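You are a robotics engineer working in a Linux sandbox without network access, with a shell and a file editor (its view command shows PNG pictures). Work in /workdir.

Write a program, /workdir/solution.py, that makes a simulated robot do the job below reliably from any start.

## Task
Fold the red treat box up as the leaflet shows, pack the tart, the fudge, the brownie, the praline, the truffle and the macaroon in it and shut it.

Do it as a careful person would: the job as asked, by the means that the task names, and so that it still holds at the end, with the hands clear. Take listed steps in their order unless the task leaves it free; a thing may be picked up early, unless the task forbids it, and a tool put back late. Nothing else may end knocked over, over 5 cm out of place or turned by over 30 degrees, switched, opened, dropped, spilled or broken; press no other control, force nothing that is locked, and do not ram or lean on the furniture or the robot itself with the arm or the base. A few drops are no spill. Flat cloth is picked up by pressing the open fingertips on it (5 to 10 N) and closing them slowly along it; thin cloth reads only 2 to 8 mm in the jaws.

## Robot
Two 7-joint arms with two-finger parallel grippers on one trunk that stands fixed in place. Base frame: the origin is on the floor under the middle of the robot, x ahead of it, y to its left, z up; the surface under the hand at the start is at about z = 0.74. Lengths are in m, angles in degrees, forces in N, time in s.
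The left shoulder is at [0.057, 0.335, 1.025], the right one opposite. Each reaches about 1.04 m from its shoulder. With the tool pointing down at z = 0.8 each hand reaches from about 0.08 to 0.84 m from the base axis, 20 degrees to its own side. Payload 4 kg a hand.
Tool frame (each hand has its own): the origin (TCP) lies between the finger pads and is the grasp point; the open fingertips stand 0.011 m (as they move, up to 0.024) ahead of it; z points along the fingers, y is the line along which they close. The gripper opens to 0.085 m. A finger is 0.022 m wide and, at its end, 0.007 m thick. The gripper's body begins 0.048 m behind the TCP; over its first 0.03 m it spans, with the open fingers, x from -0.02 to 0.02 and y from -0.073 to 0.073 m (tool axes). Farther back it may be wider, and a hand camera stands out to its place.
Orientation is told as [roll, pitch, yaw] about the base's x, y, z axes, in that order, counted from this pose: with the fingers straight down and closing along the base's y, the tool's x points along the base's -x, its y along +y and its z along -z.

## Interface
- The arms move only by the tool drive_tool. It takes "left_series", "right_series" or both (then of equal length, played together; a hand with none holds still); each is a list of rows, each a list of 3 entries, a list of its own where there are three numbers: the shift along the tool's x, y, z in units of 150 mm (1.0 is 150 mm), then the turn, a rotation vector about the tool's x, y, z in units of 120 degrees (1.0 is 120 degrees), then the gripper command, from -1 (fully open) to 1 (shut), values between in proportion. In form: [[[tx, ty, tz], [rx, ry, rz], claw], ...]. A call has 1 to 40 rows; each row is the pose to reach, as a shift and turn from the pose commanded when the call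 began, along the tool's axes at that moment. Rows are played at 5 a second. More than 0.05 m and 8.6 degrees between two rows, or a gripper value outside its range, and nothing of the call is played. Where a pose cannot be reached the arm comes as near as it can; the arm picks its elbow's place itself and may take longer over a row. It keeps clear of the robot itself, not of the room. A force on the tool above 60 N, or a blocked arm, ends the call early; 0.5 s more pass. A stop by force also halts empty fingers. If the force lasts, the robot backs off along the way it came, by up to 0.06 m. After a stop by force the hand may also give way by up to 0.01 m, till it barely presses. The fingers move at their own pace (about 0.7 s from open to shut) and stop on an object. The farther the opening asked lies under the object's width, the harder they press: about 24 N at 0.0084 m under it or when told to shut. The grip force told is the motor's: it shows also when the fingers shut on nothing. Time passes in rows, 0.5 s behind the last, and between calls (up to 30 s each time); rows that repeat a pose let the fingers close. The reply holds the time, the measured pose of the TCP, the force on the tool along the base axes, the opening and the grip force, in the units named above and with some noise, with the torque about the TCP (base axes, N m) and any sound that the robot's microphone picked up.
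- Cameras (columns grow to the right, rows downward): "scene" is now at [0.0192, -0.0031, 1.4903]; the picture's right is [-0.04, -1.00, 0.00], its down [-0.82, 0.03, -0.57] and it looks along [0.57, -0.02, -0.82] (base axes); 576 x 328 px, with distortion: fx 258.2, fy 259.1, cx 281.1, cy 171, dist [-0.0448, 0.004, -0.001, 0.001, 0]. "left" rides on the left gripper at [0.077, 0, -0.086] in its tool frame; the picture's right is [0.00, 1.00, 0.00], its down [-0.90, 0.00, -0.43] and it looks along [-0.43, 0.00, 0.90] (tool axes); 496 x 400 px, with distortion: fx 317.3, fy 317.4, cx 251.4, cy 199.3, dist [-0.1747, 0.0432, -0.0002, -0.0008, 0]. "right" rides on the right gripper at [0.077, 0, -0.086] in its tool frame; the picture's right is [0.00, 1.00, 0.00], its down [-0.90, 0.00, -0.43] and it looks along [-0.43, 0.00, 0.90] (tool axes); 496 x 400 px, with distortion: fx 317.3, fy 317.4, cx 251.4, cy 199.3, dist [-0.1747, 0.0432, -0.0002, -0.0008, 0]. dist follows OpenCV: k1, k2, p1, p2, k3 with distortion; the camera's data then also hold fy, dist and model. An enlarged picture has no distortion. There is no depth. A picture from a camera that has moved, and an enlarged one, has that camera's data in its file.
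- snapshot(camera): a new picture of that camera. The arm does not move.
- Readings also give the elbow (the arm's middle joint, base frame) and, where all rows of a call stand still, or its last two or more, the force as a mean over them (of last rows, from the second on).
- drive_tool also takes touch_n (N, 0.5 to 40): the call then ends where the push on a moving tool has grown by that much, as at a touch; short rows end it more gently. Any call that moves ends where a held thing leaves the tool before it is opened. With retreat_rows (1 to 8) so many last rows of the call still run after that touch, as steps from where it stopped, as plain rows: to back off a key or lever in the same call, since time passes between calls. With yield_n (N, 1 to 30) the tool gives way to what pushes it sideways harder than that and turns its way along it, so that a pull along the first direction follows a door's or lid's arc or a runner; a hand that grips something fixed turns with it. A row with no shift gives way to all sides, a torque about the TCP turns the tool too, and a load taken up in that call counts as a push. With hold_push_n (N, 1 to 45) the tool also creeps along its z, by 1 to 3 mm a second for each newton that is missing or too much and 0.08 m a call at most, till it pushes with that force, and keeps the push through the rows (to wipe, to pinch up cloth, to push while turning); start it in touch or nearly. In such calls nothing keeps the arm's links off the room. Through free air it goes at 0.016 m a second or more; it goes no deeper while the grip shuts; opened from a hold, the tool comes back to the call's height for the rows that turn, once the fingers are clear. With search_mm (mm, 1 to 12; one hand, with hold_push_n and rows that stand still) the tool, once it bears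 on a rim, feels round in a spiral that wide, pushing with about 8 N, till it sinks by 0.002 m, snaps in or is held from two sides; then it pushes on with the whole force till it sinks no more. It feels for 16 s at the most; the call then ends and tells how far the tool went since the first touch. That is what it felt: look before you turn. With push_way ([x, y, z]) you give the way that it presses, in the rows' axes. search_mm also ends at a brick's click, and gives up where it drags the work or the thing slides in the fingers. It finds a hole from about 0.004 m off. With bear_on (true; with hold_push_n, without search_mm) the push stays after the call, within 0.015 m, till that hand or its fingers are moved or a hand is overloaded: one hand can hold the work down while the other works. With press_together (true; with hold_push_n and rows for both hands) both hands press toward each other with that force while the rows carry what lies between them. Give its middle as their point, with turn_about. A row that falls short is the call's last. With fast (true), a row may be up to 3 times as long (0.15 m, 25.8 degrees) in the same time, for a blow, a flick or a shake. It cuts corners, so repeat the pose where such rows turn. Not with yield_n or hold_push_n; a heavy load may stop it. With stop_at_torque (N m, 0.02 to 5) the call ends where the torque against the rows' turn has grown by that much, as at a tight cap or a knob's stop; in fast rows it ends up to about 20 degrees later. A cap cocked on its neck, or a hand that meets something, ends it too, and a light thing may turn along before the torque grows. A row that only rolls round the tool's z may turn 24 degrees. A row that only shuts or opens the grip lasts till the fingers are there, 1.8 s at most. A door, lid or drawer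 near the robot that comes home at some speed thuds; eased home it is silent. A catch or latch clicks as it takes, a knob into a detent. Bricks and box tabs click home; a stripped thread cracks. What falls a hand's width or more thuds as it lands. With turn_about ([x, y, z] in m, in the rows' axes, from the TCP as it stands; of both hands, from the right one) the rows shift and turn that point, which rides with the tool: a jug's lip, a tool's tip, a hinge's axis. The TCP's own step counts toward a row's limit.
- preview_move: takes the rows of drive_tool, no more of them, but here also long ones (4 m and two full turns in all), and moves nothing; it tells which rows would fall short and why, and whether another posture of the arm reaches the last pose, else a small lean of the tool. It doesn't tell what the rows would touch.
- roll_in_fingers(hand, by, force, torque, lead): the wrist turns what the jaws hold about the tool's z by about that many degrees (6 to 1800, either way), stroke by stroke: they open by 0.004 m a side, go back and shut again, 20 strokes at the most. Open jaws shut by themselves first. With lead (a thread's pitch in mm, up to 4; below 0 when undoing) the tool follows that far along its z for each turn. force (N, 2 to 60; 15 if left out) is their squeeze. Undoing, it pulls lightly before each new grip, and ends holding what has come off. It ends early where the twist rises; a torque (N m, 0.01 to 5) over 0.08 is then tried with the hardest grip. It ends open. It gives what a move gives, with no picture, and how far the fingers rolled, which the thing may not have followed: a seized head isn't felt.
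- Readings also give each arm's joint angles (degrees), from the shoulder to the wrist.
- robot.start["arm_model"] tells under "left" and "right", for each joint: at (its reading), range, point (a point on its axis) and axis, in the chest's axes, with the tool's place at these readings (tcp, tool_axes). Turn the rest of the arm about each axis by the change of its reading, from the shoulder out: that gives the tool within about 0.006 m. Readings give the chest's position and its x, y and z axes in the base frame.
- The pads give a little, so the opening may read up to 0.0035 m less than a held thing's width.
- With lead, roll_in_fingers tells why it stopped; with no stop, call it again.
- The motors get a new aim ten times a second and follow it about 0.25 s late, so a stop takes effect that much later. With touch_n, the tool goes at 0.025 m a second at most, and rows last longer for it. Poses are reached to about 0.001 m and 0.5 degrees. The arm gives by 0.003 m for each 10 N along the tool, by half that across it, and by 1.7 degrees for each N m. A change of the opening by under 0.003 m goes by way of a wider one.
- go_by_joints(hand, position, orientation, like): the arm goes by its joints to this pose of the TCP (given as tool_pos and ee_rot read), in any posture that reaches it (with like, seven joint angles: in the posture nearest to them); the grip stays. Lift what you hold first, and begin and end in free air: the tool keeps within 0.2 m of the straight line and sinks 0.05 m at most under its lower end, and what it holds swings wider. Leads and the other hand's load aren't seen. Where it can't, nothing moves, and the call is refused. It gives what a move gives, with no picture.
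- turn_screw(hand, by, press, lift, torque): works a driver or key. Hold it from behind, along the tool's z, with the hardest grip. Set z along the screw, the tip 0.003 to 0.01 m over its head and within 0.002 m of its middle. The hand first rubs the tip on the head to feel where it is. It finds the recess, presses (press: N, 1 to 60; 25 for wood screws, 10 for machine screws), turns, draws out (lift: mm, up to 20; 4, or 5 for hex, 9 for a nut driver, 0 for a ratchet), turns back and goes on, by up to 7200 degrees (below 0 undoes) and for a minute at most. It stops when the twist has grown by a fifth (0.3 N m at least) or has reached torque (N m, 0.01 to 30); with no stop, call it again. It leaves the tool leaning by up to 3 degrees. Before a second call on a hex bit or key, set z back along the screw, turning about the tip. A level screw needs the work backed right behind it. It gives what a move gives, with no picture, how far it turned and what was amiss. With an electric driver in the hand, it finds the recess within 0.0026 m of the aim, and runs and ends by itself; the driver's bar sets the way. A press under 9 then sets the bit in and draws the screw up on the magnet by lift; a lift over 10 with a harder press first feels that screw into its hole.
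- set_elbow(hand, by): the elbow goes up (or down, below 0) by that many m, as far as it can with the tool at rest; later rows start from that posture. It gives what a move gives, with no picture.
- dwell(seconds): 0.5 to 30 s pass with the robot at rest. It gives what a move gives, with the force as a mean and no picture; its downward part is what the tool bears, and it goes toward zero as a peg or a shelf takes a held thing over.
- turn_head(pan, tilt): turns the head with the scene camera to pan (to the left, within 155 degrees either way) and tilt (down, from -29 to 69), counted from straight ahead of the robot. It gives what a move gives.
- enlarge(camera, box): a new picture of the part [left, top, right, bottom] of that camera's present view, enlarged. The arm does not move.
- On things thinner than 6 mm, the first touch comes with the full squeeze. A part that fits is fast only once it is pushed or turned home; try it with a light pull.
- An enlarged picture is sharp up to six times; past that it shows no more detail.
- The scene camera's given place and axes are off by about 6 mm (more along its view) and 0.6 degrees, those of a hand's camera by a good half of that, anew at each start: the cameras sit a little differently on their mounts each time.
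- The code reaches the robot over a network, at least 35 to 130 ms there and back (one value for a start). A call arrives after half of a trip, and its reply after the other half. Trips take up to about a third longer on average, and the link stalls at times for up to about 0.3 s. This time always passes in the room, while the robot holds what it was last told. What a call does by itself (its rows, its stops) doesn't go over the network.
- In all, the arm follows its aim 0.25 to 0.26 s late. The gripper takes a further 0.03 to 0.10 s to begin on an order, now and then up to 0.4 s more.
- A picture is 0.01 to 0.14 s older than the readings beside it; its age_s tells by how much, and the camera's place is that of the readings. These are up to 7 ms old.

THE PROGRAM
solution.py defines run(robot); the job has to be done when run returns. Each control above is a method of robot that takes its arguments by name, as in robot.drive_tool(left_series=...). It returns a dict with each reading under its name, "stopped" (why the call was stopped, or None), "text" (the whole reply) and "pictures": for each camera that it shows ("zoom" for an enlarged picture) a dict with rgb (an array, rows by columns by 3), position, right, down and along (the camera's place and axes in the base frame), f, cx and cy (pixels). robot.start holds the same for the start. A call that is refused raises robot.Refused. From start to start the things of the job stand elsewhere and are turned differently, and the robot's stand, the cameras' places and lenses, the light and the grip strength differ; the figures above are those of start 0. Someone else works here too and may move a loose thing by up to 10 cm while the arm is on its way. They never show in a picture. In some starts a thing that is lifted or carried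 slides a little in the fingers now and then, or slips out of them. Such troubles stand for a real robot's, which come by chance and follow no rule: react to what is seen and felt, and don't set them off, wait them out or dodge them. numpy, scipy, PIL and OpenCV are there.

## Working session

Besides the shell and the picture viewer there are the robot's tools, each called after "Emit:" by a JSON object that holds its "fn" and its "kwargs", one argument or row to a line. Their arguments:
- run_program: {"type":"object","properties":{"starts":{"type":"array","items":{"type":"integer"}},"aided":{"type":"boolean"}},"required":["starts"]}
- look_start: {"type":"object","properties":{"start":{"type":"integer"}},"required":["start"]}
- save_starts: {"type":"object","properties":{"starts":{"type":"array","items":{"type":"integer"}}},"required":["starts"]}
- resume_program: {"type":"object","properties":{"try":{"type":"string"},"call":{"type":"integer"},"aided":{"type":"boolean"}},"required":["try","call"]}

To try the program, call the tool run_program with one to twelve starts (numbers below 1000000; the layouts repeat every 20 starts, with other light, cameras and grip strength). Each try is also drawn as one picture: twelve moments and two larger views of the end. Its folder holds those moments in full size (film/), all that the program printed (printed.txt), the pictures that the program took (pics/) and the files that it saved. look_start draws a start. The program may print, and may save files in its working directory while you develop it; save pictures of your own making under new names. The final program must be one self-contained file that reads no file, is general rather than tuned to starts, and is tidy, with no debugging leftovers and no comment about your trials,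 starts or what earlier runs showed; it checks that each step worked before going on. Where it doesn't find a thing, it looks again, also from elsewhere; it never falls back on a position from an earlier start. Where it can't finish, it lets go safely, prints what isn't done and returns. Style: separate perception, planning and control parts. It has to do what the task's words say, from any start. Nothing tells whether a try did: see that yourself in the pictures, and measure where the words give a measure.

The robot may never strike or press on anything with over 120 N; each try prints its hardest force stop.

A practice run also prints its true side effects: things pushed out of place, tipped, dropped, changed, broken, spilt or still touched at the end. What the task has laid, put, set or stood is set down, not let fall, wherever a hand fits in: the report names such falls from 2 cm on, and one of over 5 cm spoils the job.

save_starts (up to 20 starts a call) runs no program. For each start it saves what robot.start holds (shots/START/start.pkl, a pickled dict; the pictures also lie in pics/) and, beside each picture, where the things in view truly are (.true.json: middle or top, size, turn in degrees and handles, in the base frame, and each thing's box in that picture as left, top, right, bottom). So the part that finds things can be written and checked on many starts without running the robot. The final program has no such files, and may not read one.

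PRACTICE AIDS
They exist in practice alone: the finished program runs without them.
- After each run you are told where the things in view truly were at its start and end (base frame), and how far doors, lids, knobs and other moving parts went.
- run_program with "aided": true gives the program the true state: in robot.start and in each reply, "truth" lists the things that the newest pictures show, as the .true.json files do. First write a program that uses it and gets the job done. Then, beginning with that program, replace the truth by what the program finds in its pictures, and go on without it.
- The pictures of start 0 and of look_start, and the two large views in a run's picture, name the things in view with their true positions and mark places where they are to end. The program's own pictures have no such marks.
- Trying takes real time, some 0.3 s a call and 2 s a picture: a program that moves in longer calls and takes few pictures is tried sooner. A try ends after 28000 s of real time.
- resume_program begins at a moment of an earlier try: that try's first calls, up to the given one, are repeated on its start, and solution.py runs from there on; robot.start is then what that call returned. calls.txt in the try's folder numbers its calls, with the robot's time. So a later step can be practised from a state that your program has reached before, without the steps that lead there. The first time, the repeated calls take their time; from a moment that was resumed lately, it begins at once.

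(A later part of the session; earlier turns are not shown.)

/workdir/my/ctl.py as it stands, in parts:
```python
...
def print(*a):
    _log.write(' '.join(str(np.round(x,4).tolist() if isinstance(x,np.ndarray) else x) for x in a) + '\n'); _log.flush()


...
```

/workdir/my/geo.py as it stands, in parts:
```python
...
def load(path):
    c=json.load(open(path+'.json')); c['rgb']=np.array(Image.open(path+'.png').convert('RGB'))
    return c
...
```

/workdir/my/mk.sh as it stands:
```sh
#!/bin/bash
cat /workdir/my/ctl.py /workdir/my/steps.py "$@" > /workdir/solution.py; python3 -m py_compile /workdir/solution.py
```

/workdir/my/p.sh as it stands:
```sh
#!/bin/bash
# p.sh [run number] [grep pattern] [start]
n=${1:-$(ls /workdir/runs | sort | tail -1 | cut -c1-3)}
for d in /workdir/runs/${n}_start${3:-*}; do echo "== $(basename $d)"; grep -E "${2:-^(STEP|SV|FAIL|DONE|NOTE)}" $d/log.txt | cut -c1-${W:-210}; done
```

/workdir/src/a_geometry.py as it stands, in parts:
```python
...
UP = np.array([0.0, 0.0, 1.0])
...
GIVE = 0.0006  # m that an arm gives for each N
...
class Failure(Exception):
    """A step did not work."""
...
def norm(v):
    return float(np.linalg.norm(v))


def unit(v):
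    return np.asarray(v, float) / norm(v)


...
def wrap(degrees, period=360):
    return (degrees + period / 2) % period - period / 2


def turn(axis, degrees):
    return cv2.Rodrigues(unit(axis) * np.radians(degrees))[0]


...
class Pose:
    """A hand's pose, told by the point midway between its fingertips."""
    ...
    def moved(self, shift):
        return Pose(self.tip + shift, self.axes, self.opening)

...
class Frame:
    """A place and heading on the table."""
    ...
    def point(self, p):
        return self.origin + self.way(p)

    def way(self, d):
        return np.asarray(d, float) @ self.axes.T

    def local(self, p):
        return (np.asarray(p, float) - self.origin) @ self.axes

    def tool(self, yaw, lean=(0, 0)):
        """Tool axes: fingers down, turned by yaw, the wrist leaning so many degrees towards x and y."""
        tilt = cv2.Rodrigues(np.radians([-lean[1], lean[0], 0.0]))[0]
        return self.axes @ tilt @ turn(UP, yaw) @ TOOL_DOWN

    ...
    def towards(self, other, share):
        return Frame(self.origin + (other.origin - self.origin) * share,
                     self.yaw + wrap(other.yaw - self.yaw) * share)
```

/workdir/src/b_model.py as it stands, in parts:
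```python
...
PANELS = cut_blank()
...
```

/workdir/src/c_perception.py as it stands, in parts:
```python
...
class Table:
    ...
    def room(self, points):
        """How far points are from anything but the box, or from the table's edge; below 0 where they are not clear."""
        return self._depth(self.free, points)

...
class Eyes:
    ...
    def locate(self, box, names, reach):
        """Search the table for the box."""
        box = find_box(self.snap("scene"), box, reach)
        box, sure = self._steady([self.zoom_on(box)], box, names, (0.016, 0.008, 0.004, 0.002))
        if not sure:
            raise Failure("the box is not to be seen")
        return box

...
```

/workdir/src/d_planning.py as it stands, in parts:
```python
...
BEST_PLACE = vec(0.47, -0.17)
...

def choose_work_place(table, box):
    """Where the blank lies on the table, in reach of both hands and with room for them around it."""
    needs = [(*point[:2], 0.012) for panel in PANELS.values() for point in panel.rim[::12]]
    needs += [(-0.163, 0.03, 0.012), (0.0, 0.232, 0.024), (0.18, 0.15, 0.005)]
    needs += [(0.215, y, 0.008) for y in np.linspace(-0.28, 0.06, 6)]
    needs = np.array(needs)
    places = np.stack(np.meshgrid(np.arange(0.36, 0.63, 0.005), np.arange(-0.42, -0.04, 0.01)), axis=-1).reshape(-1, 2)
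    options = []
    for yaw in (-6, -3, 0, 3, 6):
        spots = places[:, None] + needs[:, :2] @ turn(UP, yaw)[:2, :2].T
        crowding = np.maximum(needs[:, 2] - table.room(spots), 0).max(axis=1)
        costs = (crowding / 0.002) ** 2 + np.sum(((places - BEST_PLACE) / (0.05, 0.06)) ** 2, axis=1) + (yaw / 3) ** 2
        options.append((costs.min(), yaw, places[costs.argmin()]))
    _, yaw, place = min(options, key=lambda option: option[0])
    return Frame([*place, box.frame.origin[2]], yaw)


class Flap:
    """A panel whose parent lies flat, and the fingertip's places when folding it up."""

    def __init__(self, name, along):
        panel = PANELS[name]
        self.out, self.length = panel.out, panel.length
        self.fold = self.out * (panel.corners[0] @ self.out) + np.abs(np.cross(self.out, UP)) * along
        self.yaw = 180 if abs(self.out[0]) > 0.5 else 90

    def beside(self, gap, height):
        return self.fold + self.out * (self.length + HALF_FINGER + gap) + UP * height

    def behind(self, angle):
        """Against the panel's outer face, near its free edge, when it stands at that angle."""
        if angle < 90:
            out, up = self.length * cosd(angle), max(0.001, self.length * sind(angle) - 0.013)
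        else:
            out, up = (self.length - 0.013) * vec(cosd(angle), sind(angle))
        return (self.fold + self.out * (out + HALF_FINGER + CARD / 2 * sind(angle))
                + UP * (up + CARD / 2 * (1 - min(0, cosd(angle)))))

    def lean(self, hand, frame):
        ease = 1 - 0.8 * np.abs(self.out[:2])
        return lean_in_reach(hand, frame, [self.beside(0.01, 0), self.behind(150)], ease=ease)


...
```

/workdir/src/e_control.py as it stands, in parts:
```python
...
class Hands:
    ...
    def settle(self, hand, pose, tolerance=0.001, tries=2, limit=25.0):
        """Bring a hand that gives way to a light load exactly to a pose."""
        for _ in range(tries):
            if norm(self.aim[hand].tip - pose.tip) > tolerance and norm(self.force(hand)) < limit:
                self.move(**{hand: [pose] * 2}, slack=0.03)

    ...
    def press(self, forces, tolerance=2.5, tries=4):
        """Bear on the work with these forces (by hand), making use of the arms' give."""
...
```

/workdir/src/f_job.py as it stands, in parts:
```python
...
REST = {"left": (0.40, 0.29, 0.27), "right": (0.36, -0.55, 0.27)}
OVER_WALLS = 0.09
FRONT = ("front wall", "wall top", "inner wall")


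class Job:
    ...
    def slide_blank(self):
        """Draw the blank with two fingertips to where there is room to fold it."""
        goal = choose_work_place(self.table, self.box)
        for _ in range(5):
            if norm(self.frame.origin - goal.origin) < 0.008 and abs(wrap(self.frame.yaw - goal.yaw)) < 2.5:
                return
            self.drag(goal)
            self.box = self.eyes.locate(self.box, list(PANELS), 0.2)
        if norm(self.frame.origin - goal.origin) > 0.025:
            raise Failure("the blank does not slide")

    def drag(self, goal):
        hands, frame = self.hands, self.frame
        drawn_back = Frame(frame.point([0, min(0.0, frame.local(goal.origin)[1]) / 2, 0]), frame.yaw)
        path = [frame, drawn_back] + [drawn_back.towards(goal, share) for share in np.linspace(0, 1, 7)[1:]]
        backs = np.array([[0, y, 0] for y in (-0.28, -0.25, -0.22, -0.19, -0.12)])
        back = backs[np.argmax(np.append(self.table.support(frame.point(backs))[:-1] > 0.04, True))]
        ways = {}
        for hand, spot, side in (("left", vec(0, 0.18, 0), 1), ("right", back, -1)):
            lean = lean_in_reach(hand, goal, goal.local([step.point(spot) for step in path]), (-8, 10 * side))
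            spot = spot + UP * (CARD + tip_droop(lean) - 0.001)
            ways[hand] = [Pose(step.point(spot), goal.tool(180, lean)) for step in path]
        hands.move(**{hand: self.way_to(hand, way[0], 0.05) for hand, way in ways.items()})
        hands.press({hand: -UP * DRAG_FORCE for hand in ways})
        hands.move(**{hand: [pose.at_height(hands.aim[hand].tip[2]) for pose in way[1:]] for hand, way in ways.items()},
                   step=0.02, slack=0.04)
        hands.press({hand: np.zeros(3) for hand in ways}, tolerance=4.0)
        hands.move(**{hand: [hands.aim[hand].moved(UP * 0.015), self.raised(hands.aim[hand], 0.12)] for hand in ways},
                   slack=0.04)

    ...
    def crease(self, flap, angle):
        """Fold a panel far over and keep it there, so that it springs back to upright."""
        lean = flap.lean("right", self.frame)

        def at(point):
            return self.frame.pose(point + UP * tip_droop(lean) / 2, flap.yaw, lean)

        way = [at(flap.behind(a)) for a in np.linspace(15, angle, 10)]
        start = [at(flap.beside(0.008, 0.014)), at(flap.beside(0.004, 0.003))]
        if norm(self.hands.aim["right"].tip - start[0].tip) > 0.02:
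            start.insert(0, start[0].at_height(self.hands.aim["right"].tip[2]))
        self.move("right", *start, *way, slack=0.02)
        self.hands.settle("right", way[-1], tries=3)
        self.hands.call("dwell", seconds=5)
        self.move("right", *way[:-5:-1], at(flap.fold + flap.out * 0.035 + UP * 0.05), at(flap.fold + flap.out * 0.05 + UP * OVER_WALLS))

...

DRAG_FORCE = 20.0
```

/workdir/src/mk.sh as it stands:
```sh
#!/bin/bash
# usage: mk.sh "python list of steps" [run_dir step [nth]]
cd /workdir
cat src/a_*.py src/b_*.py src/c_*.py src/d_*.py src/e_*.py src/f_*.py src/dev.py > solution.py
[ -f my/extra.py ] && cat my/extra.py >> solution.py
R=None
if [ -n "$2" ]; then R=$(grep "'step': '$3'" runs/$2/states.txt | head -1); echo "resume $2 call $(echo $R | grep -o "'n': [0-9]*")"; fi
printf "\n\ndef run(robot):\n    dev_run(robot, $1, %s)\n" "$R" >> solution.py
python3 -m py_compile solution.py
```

Emit:
{"fn": "run_program", "kwargs": {
  "starts": [1,7,16],
  "aided": true
}}

```text
start 1: the program ran to its end; ended at 160 s after 108 calls; force stops 0; side effects: treats is still touched; picture: runs/039_start1/film.png
truly, at the start (base frame, m): red treat box middle [0.593, -0.315, 0.741], turned 134.0 degrees; tart middle [0.579, -0.024, 0.749], turned -151.0 degrees; red treat box inside top [0.592, -0.316, 0.743], turned 134.0 degrees; fudge middle [0.484, -0.03, 0.749], turned -93.0 degrees; brownie middle [0.601, 0.083, 0.749], turned -140.0 degrees; praline middle [0.525, 0.28, 0.748], turned 69.0 degrees; truffle middle [0.72, 0.012, 0.753], turned 141.0 degrees; macaroon middle [0.687, 0.158, 0.752], turned -67.0 degrees; red treat box right back ear middle [0.422, -0.314, 0.741], turned to 0.0 degrees (shut 90.0,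 open 0.0); red treat box right side middle [0.51, -0.229, 0.741], turned to 0.0 degrees (shut 90.0, open 0.0); red treat box back wall middle [0.504, -0.401, 0.741], turned to -0.0 degrees (shut 90.0, open 0.0); red treat box right lid wing middle [0.34, -0.408, 0.741], turned to 0.0 degrees (shut 90.0, open 0.0); red treat box right front ear middle [0.599, -0.144, 0.741], turned to 0.0 degrees (shut 90.0, open 0.0); red treat box lid middle [0.418, -0.484, 0.741], turned to -0.0 degrees (shut 90.0, open 0.0); red treat box front wall middle [0.683, -0.228, 0.741], turned to -0.0 degrees (shut 90.0, open 0.0); red treat box left back ear middle [0.588, -0.485, 0.741], turned to 0.0 degrees (shut 90.0, open 0.0)
truly, at the end (base frame, m): red treat box middle [0.586, -0.309, 0.741], turned 178.0 degrees; tart middle [0.579, -0.024, 0.749], turned -151.0 degrees; red treat box inside top [0.586, -0.31, 0.743], turned 178.0 degrees; fudge middle [0.484, -0.03, 0.749], turned -93.0 degrees; brownie middle [0.601, 0.083, 0.749], turned -140.0 degrees; praline middle [0.525, 0.28, 0.748], turned 69.0 degrees; truffle middle [0.72, 0.012, 0.753], turned 141.0 degrees; macaroon middle [0.687, 0.158, 0.752], turned -67.0 degrees; red treat box front wall middle [0.591, -0.184, 0.742], turned to 0.1 degrees (shut 90.0, open 0.0); red treat box wall top middle [0.593, -0.154, 0.742], turned to -0.2 degrees (shut 90.0, open 0.0); red treat box left side middle [0.678, -0.312, 0.769], turned to 89.6 degrees (shut 90.0, open 0.0); red treat box right front ear middle [0.492, -0.183, 0.768], turned to -12.4 degrees (shut 90.0, open 0.0); red treat box right side middle [0.493, -0.305, 0.769], turned to 85.8 degrees (shut 90.0, open 0.0); red treat box left back ear middle [0.686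, -0.432, 0.769], turned to -25.4 degrees (shut 90.0, open 0.0); red treat box inner wall middle [0.594, -0.123, 0.742], turned to 0.2 degrees (shut 90.0, open 0.0); red treat box left front ear middle [0.695, -0.193, 0.769], turned to -25.4 degrees (shut 90.0, open 0.0)
truly, parts that move: red treat box right back ear turns from 90 (shut) to 0 (open) degrees: 0 at the start, -28.2 to 0.3 on the way, -12.4 at the end; red treat box right side turns from 90 (shut) to 0 (open) degrees: 0 at the start, 0 to 147.1 on the way, 85.8 at the end; red treat box back wall turns from 90 (shut) to 0 (open) degrees: -0 at the start, -0.1 to 0.1 on the way, 0.1 at the end; red treat box right lid wing turns from 90 (shut) to 0 (open) degrees: 0 at the start, 0 to 1 on the way, 1 at the end; red treat box right front ear turns from 90 (shut) to 0 (open) degrees: 0 at the start, -28.2 to 0.1 on the way, -12.4 at the end; red treat box lid turns from 90 (shut) to 0 (open) degrees: -0 at the start, -0 to 0.1 on the way, -0 at the end; red treat box front wall turns from 90 (shut) to 0 (open) degrees: -0 at the start, -0 to 0.1 on the way, 0.1 at the end; red treat box left back ear turns from 90 (shut) to 0 (open) degrees: 0 at the start, -55.3 to 0.2 on the way, -25.4 at the end

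start 7: the program ran to its end; ended at 108 s after 73 calls; force stops 0; side effects: treats is still touched; picture: runs/039_start7/film.png
truly, at the start (base frame, m): red treat box middle [0.392, -0.073, 0.741], turned 172.0 degrees; tart middle [0.493, 0.206, 0.749], turned 84.0 degrees; red treat box inside top [0.392, -0.075, 0.743], turned 172.0 degrees; fudge middle [0.359, 0.362, 0.749], turned -80.0 degrees; brownie middle [0.243, 0.082, 0.749], turned 68.0 degrees; praline middle [0.385, 0.229, 0.748], turned 122.0 degrees; truffle middle [0.584, 0.225, 0.753], turned 52.0 degrees; macaroon middle [0.283, 0.174, 0.752], turned -164.0 degrees; red treat box left side middle [0.51, -0.089, 0.741], turned to 0.0 degrees (shut 90.0, open 0.0); red treat box left front ear middle [0.526, 0.033, 0.741], turned to -0.0 degrees (shut 90.0, open 0.0); red treat box front wall middle [0.409, 0.05, 0.741], turned to -0.0 degrees (shut 90.0, open 0.0); red treat box wall top middle [0.413, 0.081, 0.741], turned to -0.0 degrees (shut 90.0, open 0.0); red treat box left back ear middle [0.494, -0.21, 0.741], turned to 0.0 degrees (shut 90.0, open 0.0); box leaflet middle [0.711, -0.097, 0.873], turned -86.0 degrees; red treat box back wall middle [0.376, -0.196, 0.741], turned to -0.0 degrees (shut 90.0, open 0.0); red treat box inner wall middle [0.417, 0.111, 0.741], turned to -0.0 degrees (shut 90.0, open 0.0)
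truly, at the end (base frame, m): red treat box middle [0.395, -0.166, 0.741], turned 180.0 degrees; tart middle [0.493, 0.206, 0.749], turned 84.0 degrees; red treat box inside top [0.395, -0.167, 0.743], turned 180.0 degrees; fudge middle [0.359, 0.362, 0.749], turned -80.0 degrees; brownie middle [0.243, 0.082, 0.749], turned 68.0 degrees; praline middle [0.385, 0.229, 0.748], turned 122.0 degrees; truffle middle [0.584, 0.225, 0.753], turned 52.0 degrees; macaroon middle [0.283, 0.174, 0.752], turned -164.0 degrees; red treat box front wall middle [0.396, -0.041, 0.742], turned to 0.1 degrees (shut 90.0, open 0.0); red treat box wall top middle [0.397, -0.011, 0.742], turned to -0.1 degrees (shut 90.0, open 0.0); red treat box left side middle [0.489, -0.166, 0.769], turned to 86.5 degrees (shut 90.0, open 0.0); red treat box right front ear middle [0.297, -0.043, 0.768], turned to -12.2 degrees (shut 90.0, open 0.0); red treat box right side middle [0.302, -0.165, 0.769], turned to 85.6 degrees (shut 90.0, open 0.0); red treat box left back ear middle [0.494, -0.288, 0.769], turned to -12.4 degrees (shut 90.0, open 0.0); red treat box inner wall middle [0.397, 0.02, 0.742], turned to 0.1 degrees (shut 90.0, open 0.0); red treat box left front ear middle [0.496, -0.045, 0.769], turned to -12.4 degrees (shut 90.0, open 0.0)
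truly, parts that move: red treat box left side turns from 90 (shut) to 0 (open) degrees: 0 at the start, 0 to 147 on the way, 86.5 at the end; red treat box left front ear turns from 90 (shut) to 0 (open) degrees: -0 at the start, -27.9 to 0.1 on the way, -12.4 at the end; red treat box front wall turns from 90 (shut) to 0 (open) degrees: -0 at the start, -0 to 0.1 on the way, 0.1 at the end; red treat box wall top turns from 90 (shut) to 0 (open) degrees: -0 at the start, -0.4 to -0 on the way, -0.1 at the end; red treat box left back ear turns from 90 (shut) to 0 (open) degrees: 0 at the start, -27.9 to 0 on the way, -12.4 at the end; red treat box back wall turns from 90 (shut) to 0 (open) degrees: -0 at the start, -0 to 0.1 on the way, 0.1 at the end; red treat box inner wall turns from 90 (shut) to 0 (open) degrees: -0 at the start, -0 to 0.5 on the way, 0.1 at the end; red treat box lid flap turns from 90 (shut) to 0 (open) degrees: 0 at the start, 0 to 0.2 on the way, 0.2 at the end

start 16: the program ran to its end; ended at 126 s after 85 calls; force stops 0; side effects: treats is still touched; picture: runs/039_start16/film.png
truly, at the start (base frame, m): red treat box middle [0.562, -0.22, 0.742], turned 162.0 degrees; tart middle [0.368, 0.104, 0.749], turned 157.0 degrees; red treat box inside top [0.561, -0.221, 0.743], turned 162.0 degrees; fudge middle [0.384, -0.058, 0.749], turned 59.0 degrees; brownie middle [0.493, 0.031, 0.749], turned -77.0 degrees; praline middle [0.528, 0.202, 0.748], turned 62.0 degrees; truffle middle [0.549, 0.091, 0.753], turned 176.0 degrees; macaroon middle [0.645, 0.111, 0.752], turned -15.0 degrees; red treat box right side middle [0.449, -0.182, 0.742], turned to -0.0 degrees (shut 90.0, open 0.0); red treat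 box right front ear middle [0.488, -0.066, 0.741], turned to 0.0 degrees (shut 90.0, open 0.0); red treat box front wall middle [0.601, -0.102, 0.741], turned to 0.0 degrees (shut 90.0, open 0.0); red treat box wall top middle [0.611, -0.073, 0.741], turned to 0.0 degrees (shut 90.0, open 0.0); red treat box inner wall middle [0.621, -0.044, 0.741], turned to 0.0 degrees (shut 90.0, open 0.0); red treat box right back ear middle [0.41, -0.298, 0.742], turned to 0.0 degrees (shut 90.0, open 0.0); red treat box back wall middle [0.522, -0.338, 0.742], turned to -0.0 degrees (shut 90.0, open 0.0); red treat box left side middle [0.675, -0.258, 0.742], turned to 0.0 degrees (shut 90.0, open 0.0)
truly, at the end (base frame, m): red treat box middle [0.51, -0.277, 0.741], turned 178.0 degrees; tart middle [0.368, 0.104, 0.749], turned 157.0 degrees; red treat box inside top [0.51, -0.278, 0.743], turned 178.0 degrees; fudge middle [0.384, -0.058, 0.749], turned 59.0 degrees; brownie middle [0.493, 0.031, 0.749], turned -77.0 degrees; praline middle [0.528, 0.202, 0.748], turned 62.0 degrees; truffle middle [0.549, 0.091, 0.753], turned 176.0 degrees; macaroon middle [0.645, 0.111, 0.752], turned -15.0 degrees; red treat box front wall middle [0.514, -0.152, 0.742], turned to 0.1 degrees (shut 90.0, open 0.0); red treat box wall top middle [0.516, -0.121, 0.742], turned to -0.3 degrees (shut 90.0, open 0.0); red treat box left side middle [0.603, -0.28, 0.769], turned to 86.5 degrees (shut 90.0, open 0.0); red treat box right front ear middle [0.413, -0.152, 0.769], turned to -18.4 degrees (shut 90.0, open 0.0); red treat box right side middle [0.418, -0.273, 0.769], turned to 87.7 degrees (shut 90.0, open 0.0); red treat box left front ear middle [0.614, -0.158, 0.769], turned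 to -12.4 degrees (shut 90.0, open 0.0); red treat box left back ear middle [0.605, -0.402, 0.769], turned to -12.4 degrees (shut 90.0, open 0.0); red treat box inner wall middle [0.517, -0.091, 0.742], turned to 0.2 degrees (shut 90.0, open 0.0)
truly, parts that move: red treat box right side turns from 90 (shut) to 0 (open) degrees: -0 at the start, -0 to 149.9 on the way, 87.7 at the end; red treat box right front ear turns from 90 (shut) to 0 (open) degrees: 0 at the start, -40.6 to 0.1 on the way, -18.4 at the end; red treat box front wall turns from 90 (shut) to 0 (open) degrees: 0 at the start, 0 to 0.1 on the way, 0.1 at the end; red treat box wall top turns from 90 (shut) to 0 (open) degrees: 0 at the start, -0.4 to 0 on the way, -0.3 at the end; red treat box inner wall turns from 90 (shut) to 0 (open) degrees: 0 at the start, 0 to 0.5 on the way, 0.2 at the end; red treat box right back ear turns from 90 (shut) to 0 (open) degrees: 0 at the start, -40.5 to 0.1 on the way, -18.4 at the end; red treat box back wall turns from 90 (shut) to 0 (open) degrees: -0 at the start, -0 to 0.1 on the way, 0.1 at the end; red treat box left side turns from 90 (shut) to 0 (open) degrees: 0 at the start, 0 to 146.9 on the way, 86.5 at the end
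```

```bash
cd /workdir && my/p.sh 039 && my/p.sh 039 "drag|look_over|find_blank" 1 | head -32
```

```text
== 039_start1
STEP find_blank #0 t0 at 500,-150,740 0.0 J 6,19,-30,85,10,78,144 -40,36,-82,88,36,86,137
STEP slide_blank #14 t26 at 592,-314,740 -45.8 J 37,64,-15,36,14,56,-47 -15,38,2,114,-3,28,19
STEP fold_sides #68 t98 at 585,-309,740 -2.4 J 34,52,-14,57,11,59,-46 -37,43,-5,75,-11,61,38
SV1 #71 moved(-0,0,0.1) err(1,1,0.4)  ag 0.91/302 pics 2 cpu 0.3
SV2 #83 moved(1,0,0.2) err(1,0,0.1) ns=16 ag 0.92/193 pics 2 cpu 0.4
SV3 #89 moved(0,0,0.1) err(1,0,0.1) nbe=-12 nfe=-12 ns=86 ag 0.83/274 pics 2 cpu 1.0
SV4 #100 moved(-0,0,-0.2) err(-0,-1,0.2) fs=18 nbe=-11? nfe=-12 ns=86 ag 0.71/238 pics 2 cpu 0.5
SV5 #108 moved(-0,-0,-0.0) err(0,-1,0.3) fbe=-25 ffe=-23 fs=90 nbe=-11? nfe=-12 ns=86 ag 0.81/328 pics 2 cpu 1.2
DONE t159 at 586,-308,740 -2.3
== 039_start16
STEP find_blank #0 t0 at 500,-150,740 0.0 J -9,30,-44,81,20,78,145 -6,34,-44,81,24,74,140
STEP slide_blank #14 t25 at 562,-219,740 -18.2 J 36,61,-14,36,13,81,-44 -9,41,2,106,-2,33,12
STEP fold_sides #44 t64 at 511,-276,740 -1.9 J 34,42,-16,79,12,48,-51 -42,35,-10,92,-9,53,40
SV1 #47 moved(-0,0,-0.0) err(0,-0,-0.1)  ag 0.84/297 pics 2 cpu 0.3
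SV2 #59 moved(0,0,0.3) err(-1,-1,-0.4) ns=17 ag 0.89/175 pics 2 cpu 0.4
SV3 #66 moved(0,-0,-0.0) err(-1,-1,-0.4) nbe=-19 nfe=-17 ns=87 ag 0.81/259 pics 2 cpu 1.0
SV4 #77 moved(1,-0,-0.2) err(-2,-1,-0.2) fs=18 nbe=-17? nfe=-19 ns=88 ag 0.79/255 pics 2 cpu 0.5
SV5 #85 moved(-1,0,0.0) err(-1,-1,-0.2) fbe=-11 ffe=-11 fs=87 nbe=-17? nfe=-18 ns=88 ag 0.81/344 pics 2 cpu 1.1
DONE t126 at 511,-276,740 -1.8
== 039_start7
STEP find_blank #0 t0 at 500,-150,740 0.0 J 121,-43,73,95,42,98,133 21,26,-21,80,9,76,138
STEP slide_blank #14 t24 at 392,-73,740 -7.6 J 33,29,-8,99,5,53,-43 8,33,-5,130,8,17,-20
STEP fold_sides #34 t50 at 394,-165,740 -0.7 J 39,24,-2,112,-3,32,-39 -58,22,-34,120,0,38,26
SV1 #37 moved(-0,-0,-0.1) err(-0,0,-0.2)  ag 0.86/319 pics 2 cpu 0.2
SV2 #48 moved(1,-0,0.6) err(-0,-0,0.3) ns=16 ag 0.92/167 pics 2 cpu 0.4
SV3 #54 moved(0,0,-0.1) err(-0,-0,0.3) nbe=-12 nfe=-11 ns=85 ag 0.95/206 pics 2 cpu 0.8
SV4 #65 moved(1,0,-0.1) err(-1,-1,0.4) fs=17 nbe=-12? nfe=-12 ns=86 ag 0.87/287 pics 2 cpu 0.5
SV5 #73 moved(-0,-0,-0.1) err(-1,-0,0.5) fbe=-12 ffe=-11 fs=87 nbe=-12? nfe=-12 ns=86 ag 0.90/377 pics 2 cpu 1.1
DONE t108 at 396,-166,740 -0.5
== 039_start1
STEP find_blank #0 t0 at 500,-150,740 0.0 J 6,19,-30,85,10,78,144 -40,36,-82,88,36,86,137
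  find_blank #1 t6 L(-60,283,301)F(1,1,0)w85 R(-140,-400,283)F(0,-0,-1)w85 |  box(93,-165,-46)
  find_blank #2 t14 L(-100,440,283)F(0,-0,0)w85 R(-140,-400,283)F(-0,1,0)w85 |  box(93,-165,-46)
  find_blank #3 t15 L(-100,440,283)F(0,0,0)w85 R(-140,-400,283)F(0,-1,1)w85 |  box(93,-165,-46)
  look_over_blank #7 t20 L(-1,120,221)F(0,1,-0) R(1,-190,220)F(-1,-1,-0) |  box(7,2,-0)
  look_over_blank #10 t23 L(1,121,130)F(-0,-1,-0) R(-1,-191,130)F(-1,-1,1) |  box(7,2,-0)
  look_over_blank #13 t24 L(1,121,130)F(0,1,1) R(-0,-190,20)F(0,0,1) |  box(7,2,-0)
  drag #15 t29 L(-1,181,7)F(1,1,1) R(1,-190,5)F(1,0,0) |  box(1,0,-0)
  drag #20 t38 L(-136,125,6)F(6,7,21) R(122,-141,4)F(-4,-6,16) |  box(-12,3,28)
  drag #24 t43 L(-135,124,120)F(-1,-0,-0) R(122,-141,120)F(0,-0,0) |  box(-12,3,28)
  drag #27 t46 L(0,180,4)F(0,-1,2) R(1,-280,4)F(-1,-0,2) |  box(1,1,-0)
  drag #32 t54 L(-53,168,4)F(8,3,18) R(77,-277,3)F(-7,-3,19) |  box(1,-1,10)
  drag #35 t58 L(-54,166,117)F(1,1,-1) R(79,-275,120)F(-0,1,-0) |  box(1,-1,10)
  drag #38 t60 L(1,181,6)F(0,1,1) R(-1,-281,4)F(-0,0,3) |  box(1,0,-0)
  drag #43 t68 L(-23,177,4)F(8,2,17) R(28,-282,4)F(-10,-1,24) |  box(3,-2,5)
  drag #46 t72 L(-26,177,119)F(1,1,-0) R(29,-281,121)F(-0,0,0) |  box(2,-1,5)
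  drag #49 t74 L(-0,180,5)F(-0,0,0) R(1,-280,5)F(-0,0,2) |  box(1,-0,0)
  drag #53 t80 L(-10,180,4)F(9,-0,18) R(3,-280,3)F(-9,1,24) |  box(1,-0,0)
  drag #57 t86 L(-11,179,120)F(1,1,-1) R(4,-282,119)F(-0,0,-1) |  box(1,-0,0)
  drag #60 t88 L(1,180,5)F(-0,0,0) R(1,-279,5)F(0,0,-1) |  box(2,0,-0)
  drag #63 t93 L(-6,180,4)F(8,0,16) R(1,-279,4)F(-9,4,23) |  box(1,0,-0)
  drag #66 t98 L(-9,179,118)F(-1,1,0) R(2,-280,119)F(0,1,-1) |  box(1,0,1)
```

```bash
cd /workdir && my/p.sh 039 "drag" 7;  my/p.sh 039 "drag" 16; my/p.sh 039 "^  " 1 | sed -n 46,90p; for s in 1 7 16; do ls -l --time-style=full-iso runs/039_start$s/pics | sed -n '2p;$p' | awk '{print $7,$9}';  ls -l --time-style=full-iso runs/039_start$s/sv0[15].pkl | awk '{print $7,$9}'; done; python3 -c "
import pickle
d=pickle.load(open('runs/039_start1/sv03.pkl','rb')); print([v[1]['rgb'].shape for v in d['views']],[v[1]['f'] for v in d['views']])"
```

```text
== 039_start7
  drag #15 t28 L(-1,180,5)F(-0,-0,1) R(-1,-281,4)F(1,-0,0) |  box(-0,0,-0)
  drag #20 t35 L(-8,88,4)F(1,9,21) R(48,-369,3)F(-8,4,22) |  box(11,-77,6)
  drag #22 t38 L(-6,86,122)F(0,0,-1) R(53,-370,121)F(0,-0,-0) |  box(12,-78,7)
  drag #25 t40 L(-0,181,4)F(1,-0,3) R(1,-279,4)F(0,1,4) |  box(0,0,0)
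  drag #30 t48 L(-1,168,3)F(1,8,21) R(3,-293,3)F(-4,7,19) |  box(0,-12,0)
  drag #32 t50 L(2,166,120)F(1,-0,-1) R(9,-295,121)F(0,-0,0) |  box(0,-13,0)
== 039_start16
  drag #15 t28 L(0,179,4)F(0,-1,0) R(0,-281,4)F(-0,1,1) |  box(1,-1,0)
  drag #20 t36 L(-86,100,4)F(8,4,18) R(50,-340,3)F(-6,-0,20) |  box(-24,-53,12)
  drag #23 t40 L(-86,100,119)F(0,1,-0) R(51,-341,120)F(-0,0,0) |  box(-24,-53,12)
  drag #26 t42 L(1,180,6)F(-0,0,-0) R(0,-280,5)F(0,-1,-0) |  box(-0,-1,-0)
  drag #29 t47 L(-26,163,4)F(9,3,18) R(8,-294,3)F(-7,5,23) |  box(-7,-13,3)
  drag #32 t51 L(-28,162,119)F(0,1,0) R(9,-295,121)F(0,1,-2) |  box(-8,-13,3)
  drag #35 t54 L(0,180,5)F(-0,0,2) R(-1,-279,5)F(-1,1,-0) |  box(0,-1,-0)
  drag #39 t60 L(-10,178,4)F(9,2,18) R(1,-282,3)F(-8,6,25) |  box(-3,-3,1)
  drag #42 t64 L(-12,175,120)F(-1,0,-0) R(3,-284,121)F(-0,-0,0) |  box(-3,-3,1)
  drag #60 t88 L(1,180,5)F(-0,0,0) R(1,-279,5)F(0,0,-1) |  box(2,0,-0)
  press #61 t90 L(-0,181,4)F(3,-2,10) R(1,-279,4)F(0,-1,16) |  box(2,0,-0)
  press #62 t91 L(-0,181,4)F(-1,1,18) R(1,-279,4)F(1,-0,18) |  box(1,0,-0)
  drag #63 t93 L(-6,180,4)F(8,0,16) R(1,-279,4)F(-9,4,23) |  box(1,0,-0)
  press #64 t95 L(-6,180,4)F(-0,3,10) R(2,-279,4)F(-1,0,1) |  box(1,0,-0)
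  press #65 t96 L(-8,179,4)F(-0,1,3) R(2,-279,4)F(-0,-1,1) |  box(1,0,1)
  drag #66 t98 L(-9,179,118)F(-1,1,0) R(2,-280,119)F(0,1,-1) |  box(1,0,1)
  hold #69 t100 L(-0,59,91)F(-0,-0,-0) R(2,-279,119)F(-0,1,0) |  box(1,1,0)
  hold #72 t101 L(1,59,6)F(1,-1,0) R(1,-279,119)F(1,0,0) |  box(1,1,0)
  press #73 t103 L(0,59,5)F(4,-1,13) R(1,-279,119)F(-1,0,-0) |  box(1,1,0)
  press #74 t104 L(0,59,5)F(7,-3,19) R(1,-279,119)F(-0,0,-0) |  box(1,1,0)
  press #75 t106 L(0,59,5)F(6,-0,26) R(1,-279,120)F(0,-0,-1) |  box(1,1,0)
  bear #76 t106 L(0,59,4)F(5,1,28) R(1,-279,120)F(-1,0,-0) |  box(1,1,0)
  pry #77 t109 L(0,59,4)F(4,2,27) R(-163,30,4)F(-1,-0,-1) |  box(1,1,0)
  touch #78 t111 L(0,59,4)F(5,1,27) R(-163,30,-0)F(-0,-0,0) |  box(1,1,0) stopped in row 1 (right hand): the force on the tool changed by as much as was asked; the commanded pose now lies on the row's line, as 
  pry #79 t112 L(0,59,5)F(5,2,26) R(-156,30,-0)F(-14,1,9) |  box(1,1,0)
  pry #80 t114 L(1,59,5)F(5,0,26) R(-142,29,37)F(-12,1,4) | ns=43 box(2,1,0)
  pry #81 t116 L(1,59,5)F(6,0,27) R(-157,29,32)F(0,0,-0) | ns=16 box(2,1,0)
  crease #84 t120 L(-0,59,5)F(6,1,27) R(-72,-40,29)F(-7,0,8) | nbe=-7 nfe=-7 ns=139 box(1,0,0)
  settle #85 t121 L(-0,59,5)F(5,1,26) R(-69,-40,25)F(-9,1,12) | nbe=-22 nfe=-22 ns=145 box(1,0,0)
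  crease #86 t126 L(-0,59,5)F(6,1,26) R(-68,-40,24)F(-8,2,10) | nbe=-28 nfe=-28 ns=147 box(1,0,0)
  crease #87 t129 L(-0,59,5)F(5,1,26) R(-138,-41,86)F(0,1,-0) | nbe=-12 nfe=-12 ns=86 box(1,0,0)
  press #90 t132 L(-0,59,4)F(-4,5,31) R(-138,-41,86)F(-0,-0,0) | nbe=-12 nfe=-12 ns=86 box(1,0,0)
  press #91 t133 L(-0,59,4)F(-4,1,29) R(-138,-41,86)F(-1,0,-1) | nbe=-12 nfe=-12 ns=86 box(1,0,0)
  press #92 t134 L(-0,59,4)F(-6,2,28) R(-138,-41,86)F(-0,-0,-0) | nbe=-12 nfe=-12 ns=86 box(1,-1,0)
  bear #93 t135 L(-0,59,4)F(-7,1,28) R(-138,-41,86)F(-0,-0,0) | nbe=-12 nfe=-12 ns=86 box(1,-1,0)
  pry #94 t138 L(-0,59,4)F(-6,1,27) R(165,30,5)F(-0,-0,1) | nfe=-12 ns=86 box(1,-1,0)
  touch #95 t139 L(-0,59,4)F(-6,1,26) R(164,29,-0)F(-0,-1,1) | nfe=-12 ns=86 box(1,-1,0) stopped in row 1 (right hand): the force on the tool changed by as much as was asked; the commanded pose now lies on the 
  pry #96 t141 L(-0,59,4)F(-6,2,28) R(158,29,1)F(13,0,-0) | fs=2 nfe=-12 ns=86 box(1,-1,0)
  pry #97 t143 L(-0,59,4)F(-6,0,27) R(142,29,39)F(10,-0,2) | fs=45 nfe=-12 ns=86 box(-0,-1,0)
  pry #98 t145 L(-0,59,4)F(-6,0,27) R(159,29,29)F(0,-0,0) | fs=18 nfe=-12 ns=86 box(-0,-1,0)
  crease #101 t149 L(-0,58,4)F(-5,0,26) R(73,-40,32)F(4,0,6) | fbe=-2 ffe=-2 fs=136 nfe=-12 ns=86 box(-0,-1,0)
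  settle #102 t150 L(-0,58,4)F(-5,1,27) R(70,-39,29)F(5,-0,9) | fbe=-13 ffe=-13 fs=142 nfe=-12 ns=86 box(-0,-1,0)
  settle #103 t151 L(-0,58,4)F(-6,0,27) R(69,-39,27)F(5,1,12) | fbe=-22 ffe=-22 fs=145 nfe=-12 ns=86 box(-0,-1,0)
  settle #104 t152 L(-0,58,4)F(-5,1,26) R(68,-39,25)F(3,1,14) | fbe=-29 ffe=-29 fs=148 nfe=-12 ns=86 box(-0,-1,0)
  crease #105 t157 L(-0,58,4)F(-6,-0,27) R(65,-39,21)F(2,2,9) | fbe=-55 ffe=-55 fs=154 nfe=-12 ns=86 box(-0,-1,0)
  crease #106 t159 L(-0,58,4)F(-5,-1,27) R(137,-42,81)F(-1,-0,-1) | fbe=-25 ffe=-25 fs=90 nfe=-12 ns=86 box(-0,-1,0)
00:00:00.000000000 000_left.json
00:00:00.000000000 130_right.png
18:10:49.642494896 runs/039_start1/sv01.pkl
18:13:36.247094050 runs/039_start1/sv05.pkl
00:00:00.000000000 000_left.json
00:00:00.000000000 090_right.png
18:08:34.660090939 runs/039_start7/sv01.pkl
18:11:19.129908412 runs/039_start7/sv05.pkl
00:00:00.000000000 000_left.json
00:00:00.000000000 104_right.png
18:09:07.836864399 runs/039_start16/sv01.pkl
18:12:01.256467610 runs/039_start16/sv05.pkl
[(326, 576, 3), (400, 496, 3)] [797.6, 317.3]
```

```bash
cd /workdir && python3 - <<'E'
s=open('src/d_planning.py').read()
old=s[s.index("def choose_work_place"):s.index("class Flap:")]
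new='''def choose_work_place(table, frame):
    """Where the blank lies on the table, in reach of both hands and with room for them; None if it lies well."""
    needs = [(*point[:2], 0.012) for panel in PANELS.values() for point in panel.rim[::12]]
    needs += [(-0.163, 0.03, 0.010), (0.0, 0.232, 0.024), (0.18, 0.15, 0.005)]
    needs = np.array(needs + [(0.215, y, 0.008) for y in np.linspace(-0.28, 0.06, 6)])

    def costs(places, yaw):
        spots = places[:, None] + needs[:, :2] @ turn(UP, yaw)[:2, :2].T
        crowding = np.maximum(needs[:, 2] - table.room(spots), 0).max(axis=1)
        return (crowding / 0.003) ** 2 + np.sum(((places - BEST_PLACE) / 0.05) ** 2, axis=1) + (wrap(yaw) / 3) ** 2

    places = np.stack(np.meshgrid(np.arange(0.36, 0.63, 0.005), np.arange(-0.42, -0.04, 0.01)), axis=-1).reshape(-1, 2)
    options = {yaw: costs(places, yaw) for yaw in (-6, -3, 0, 3, 6)}
    yaw = min(options, key=lambda yaw: options[yaw].min())
    if costs(frame.origin[None, :2], frame.yaw)[0] < options[yaw].min() + 2.0:
        return None
    return Frame([*places[options[yaw].argmin()], frame.origin[2]], yaw)


def drag_path(frame, goal):
    """Places that take the blank back from the treats and to the goal, and a little past it for the fingers' slip."""
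    drawn_back = Frame(frame.point([0, min(0.0, frame.local(goal.origin)[1]) / 2, 0]), frame.yaw)
    past = Frame(goal.origin, frame.yaw + 1.2 * wrap(goal.yaw - frame.yaw))
    return [frame, drawn_back] + [drawn_back.towards(past, share) for share in np.linspace(0, 1, 7)[1:]]


'''
open('src/d_planning.py','w').write(s.replace(old,new))
s=open('src/f_job.py').read()
old=s[s.index("        goal = choose_work_place"):s.index("        backs = np.array(")]
new='''        for _ in range(5):
            goal = choose_work_place(self.table, self.frame)
            if goal is None:
                return
            self.drag(goal)
            self.box = self.eyes.locate(self.box, list(PANELS), 0.2)
        if norm(self.frame.origin - goal.origin) > 0.025:
            raise Failure("the blank does not slide")

    def drag(self, goal):
        hands, frame, path = self.hands, self.frame, drag_path(self.frame, goal)
'''
s=s.replace(old,new)
s=s.replace('''            ways[hand] = [Pose(step.point(spot), goal.tool(180, lean)) for step in path]
''','''            way = [Pose(step.point(spot), goal.tool(180, lean)) for step in path]
            ways[hand] = way + [way[-1].moved(unit(way[-1].tip - way[0].tip + UP * 1e-4) * DRAG_FORCE * GIVE / 2)]
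''')
s=s.replace("DRAG_FORCE = 20.0\n","").replace("OVER_WALLS = 0.09\n","OVER_WALLS = 0.09\nDRAG_FORCE = 18.0\n")
s=s.replace("hands.press({hand: -UP * DRAG_FORCE for hand in ways})","hands.press({hand: -UP * DRAG_FORCE for hand in ways}, tolerance=4.0)")
s=s.replace('self.hands.settle("right", way[-1], tries=3)','self.hands.settle("right", way[-1], tries=3, limit=11.5)')
open('src/f_job.py','w').write(s)
E
src/mk.sh "['find_blank','slide_blank','fold_sides','fold_ears','fold_front','fold_wings','raise_back','shut_lid']"
```

```text
(no output)
```

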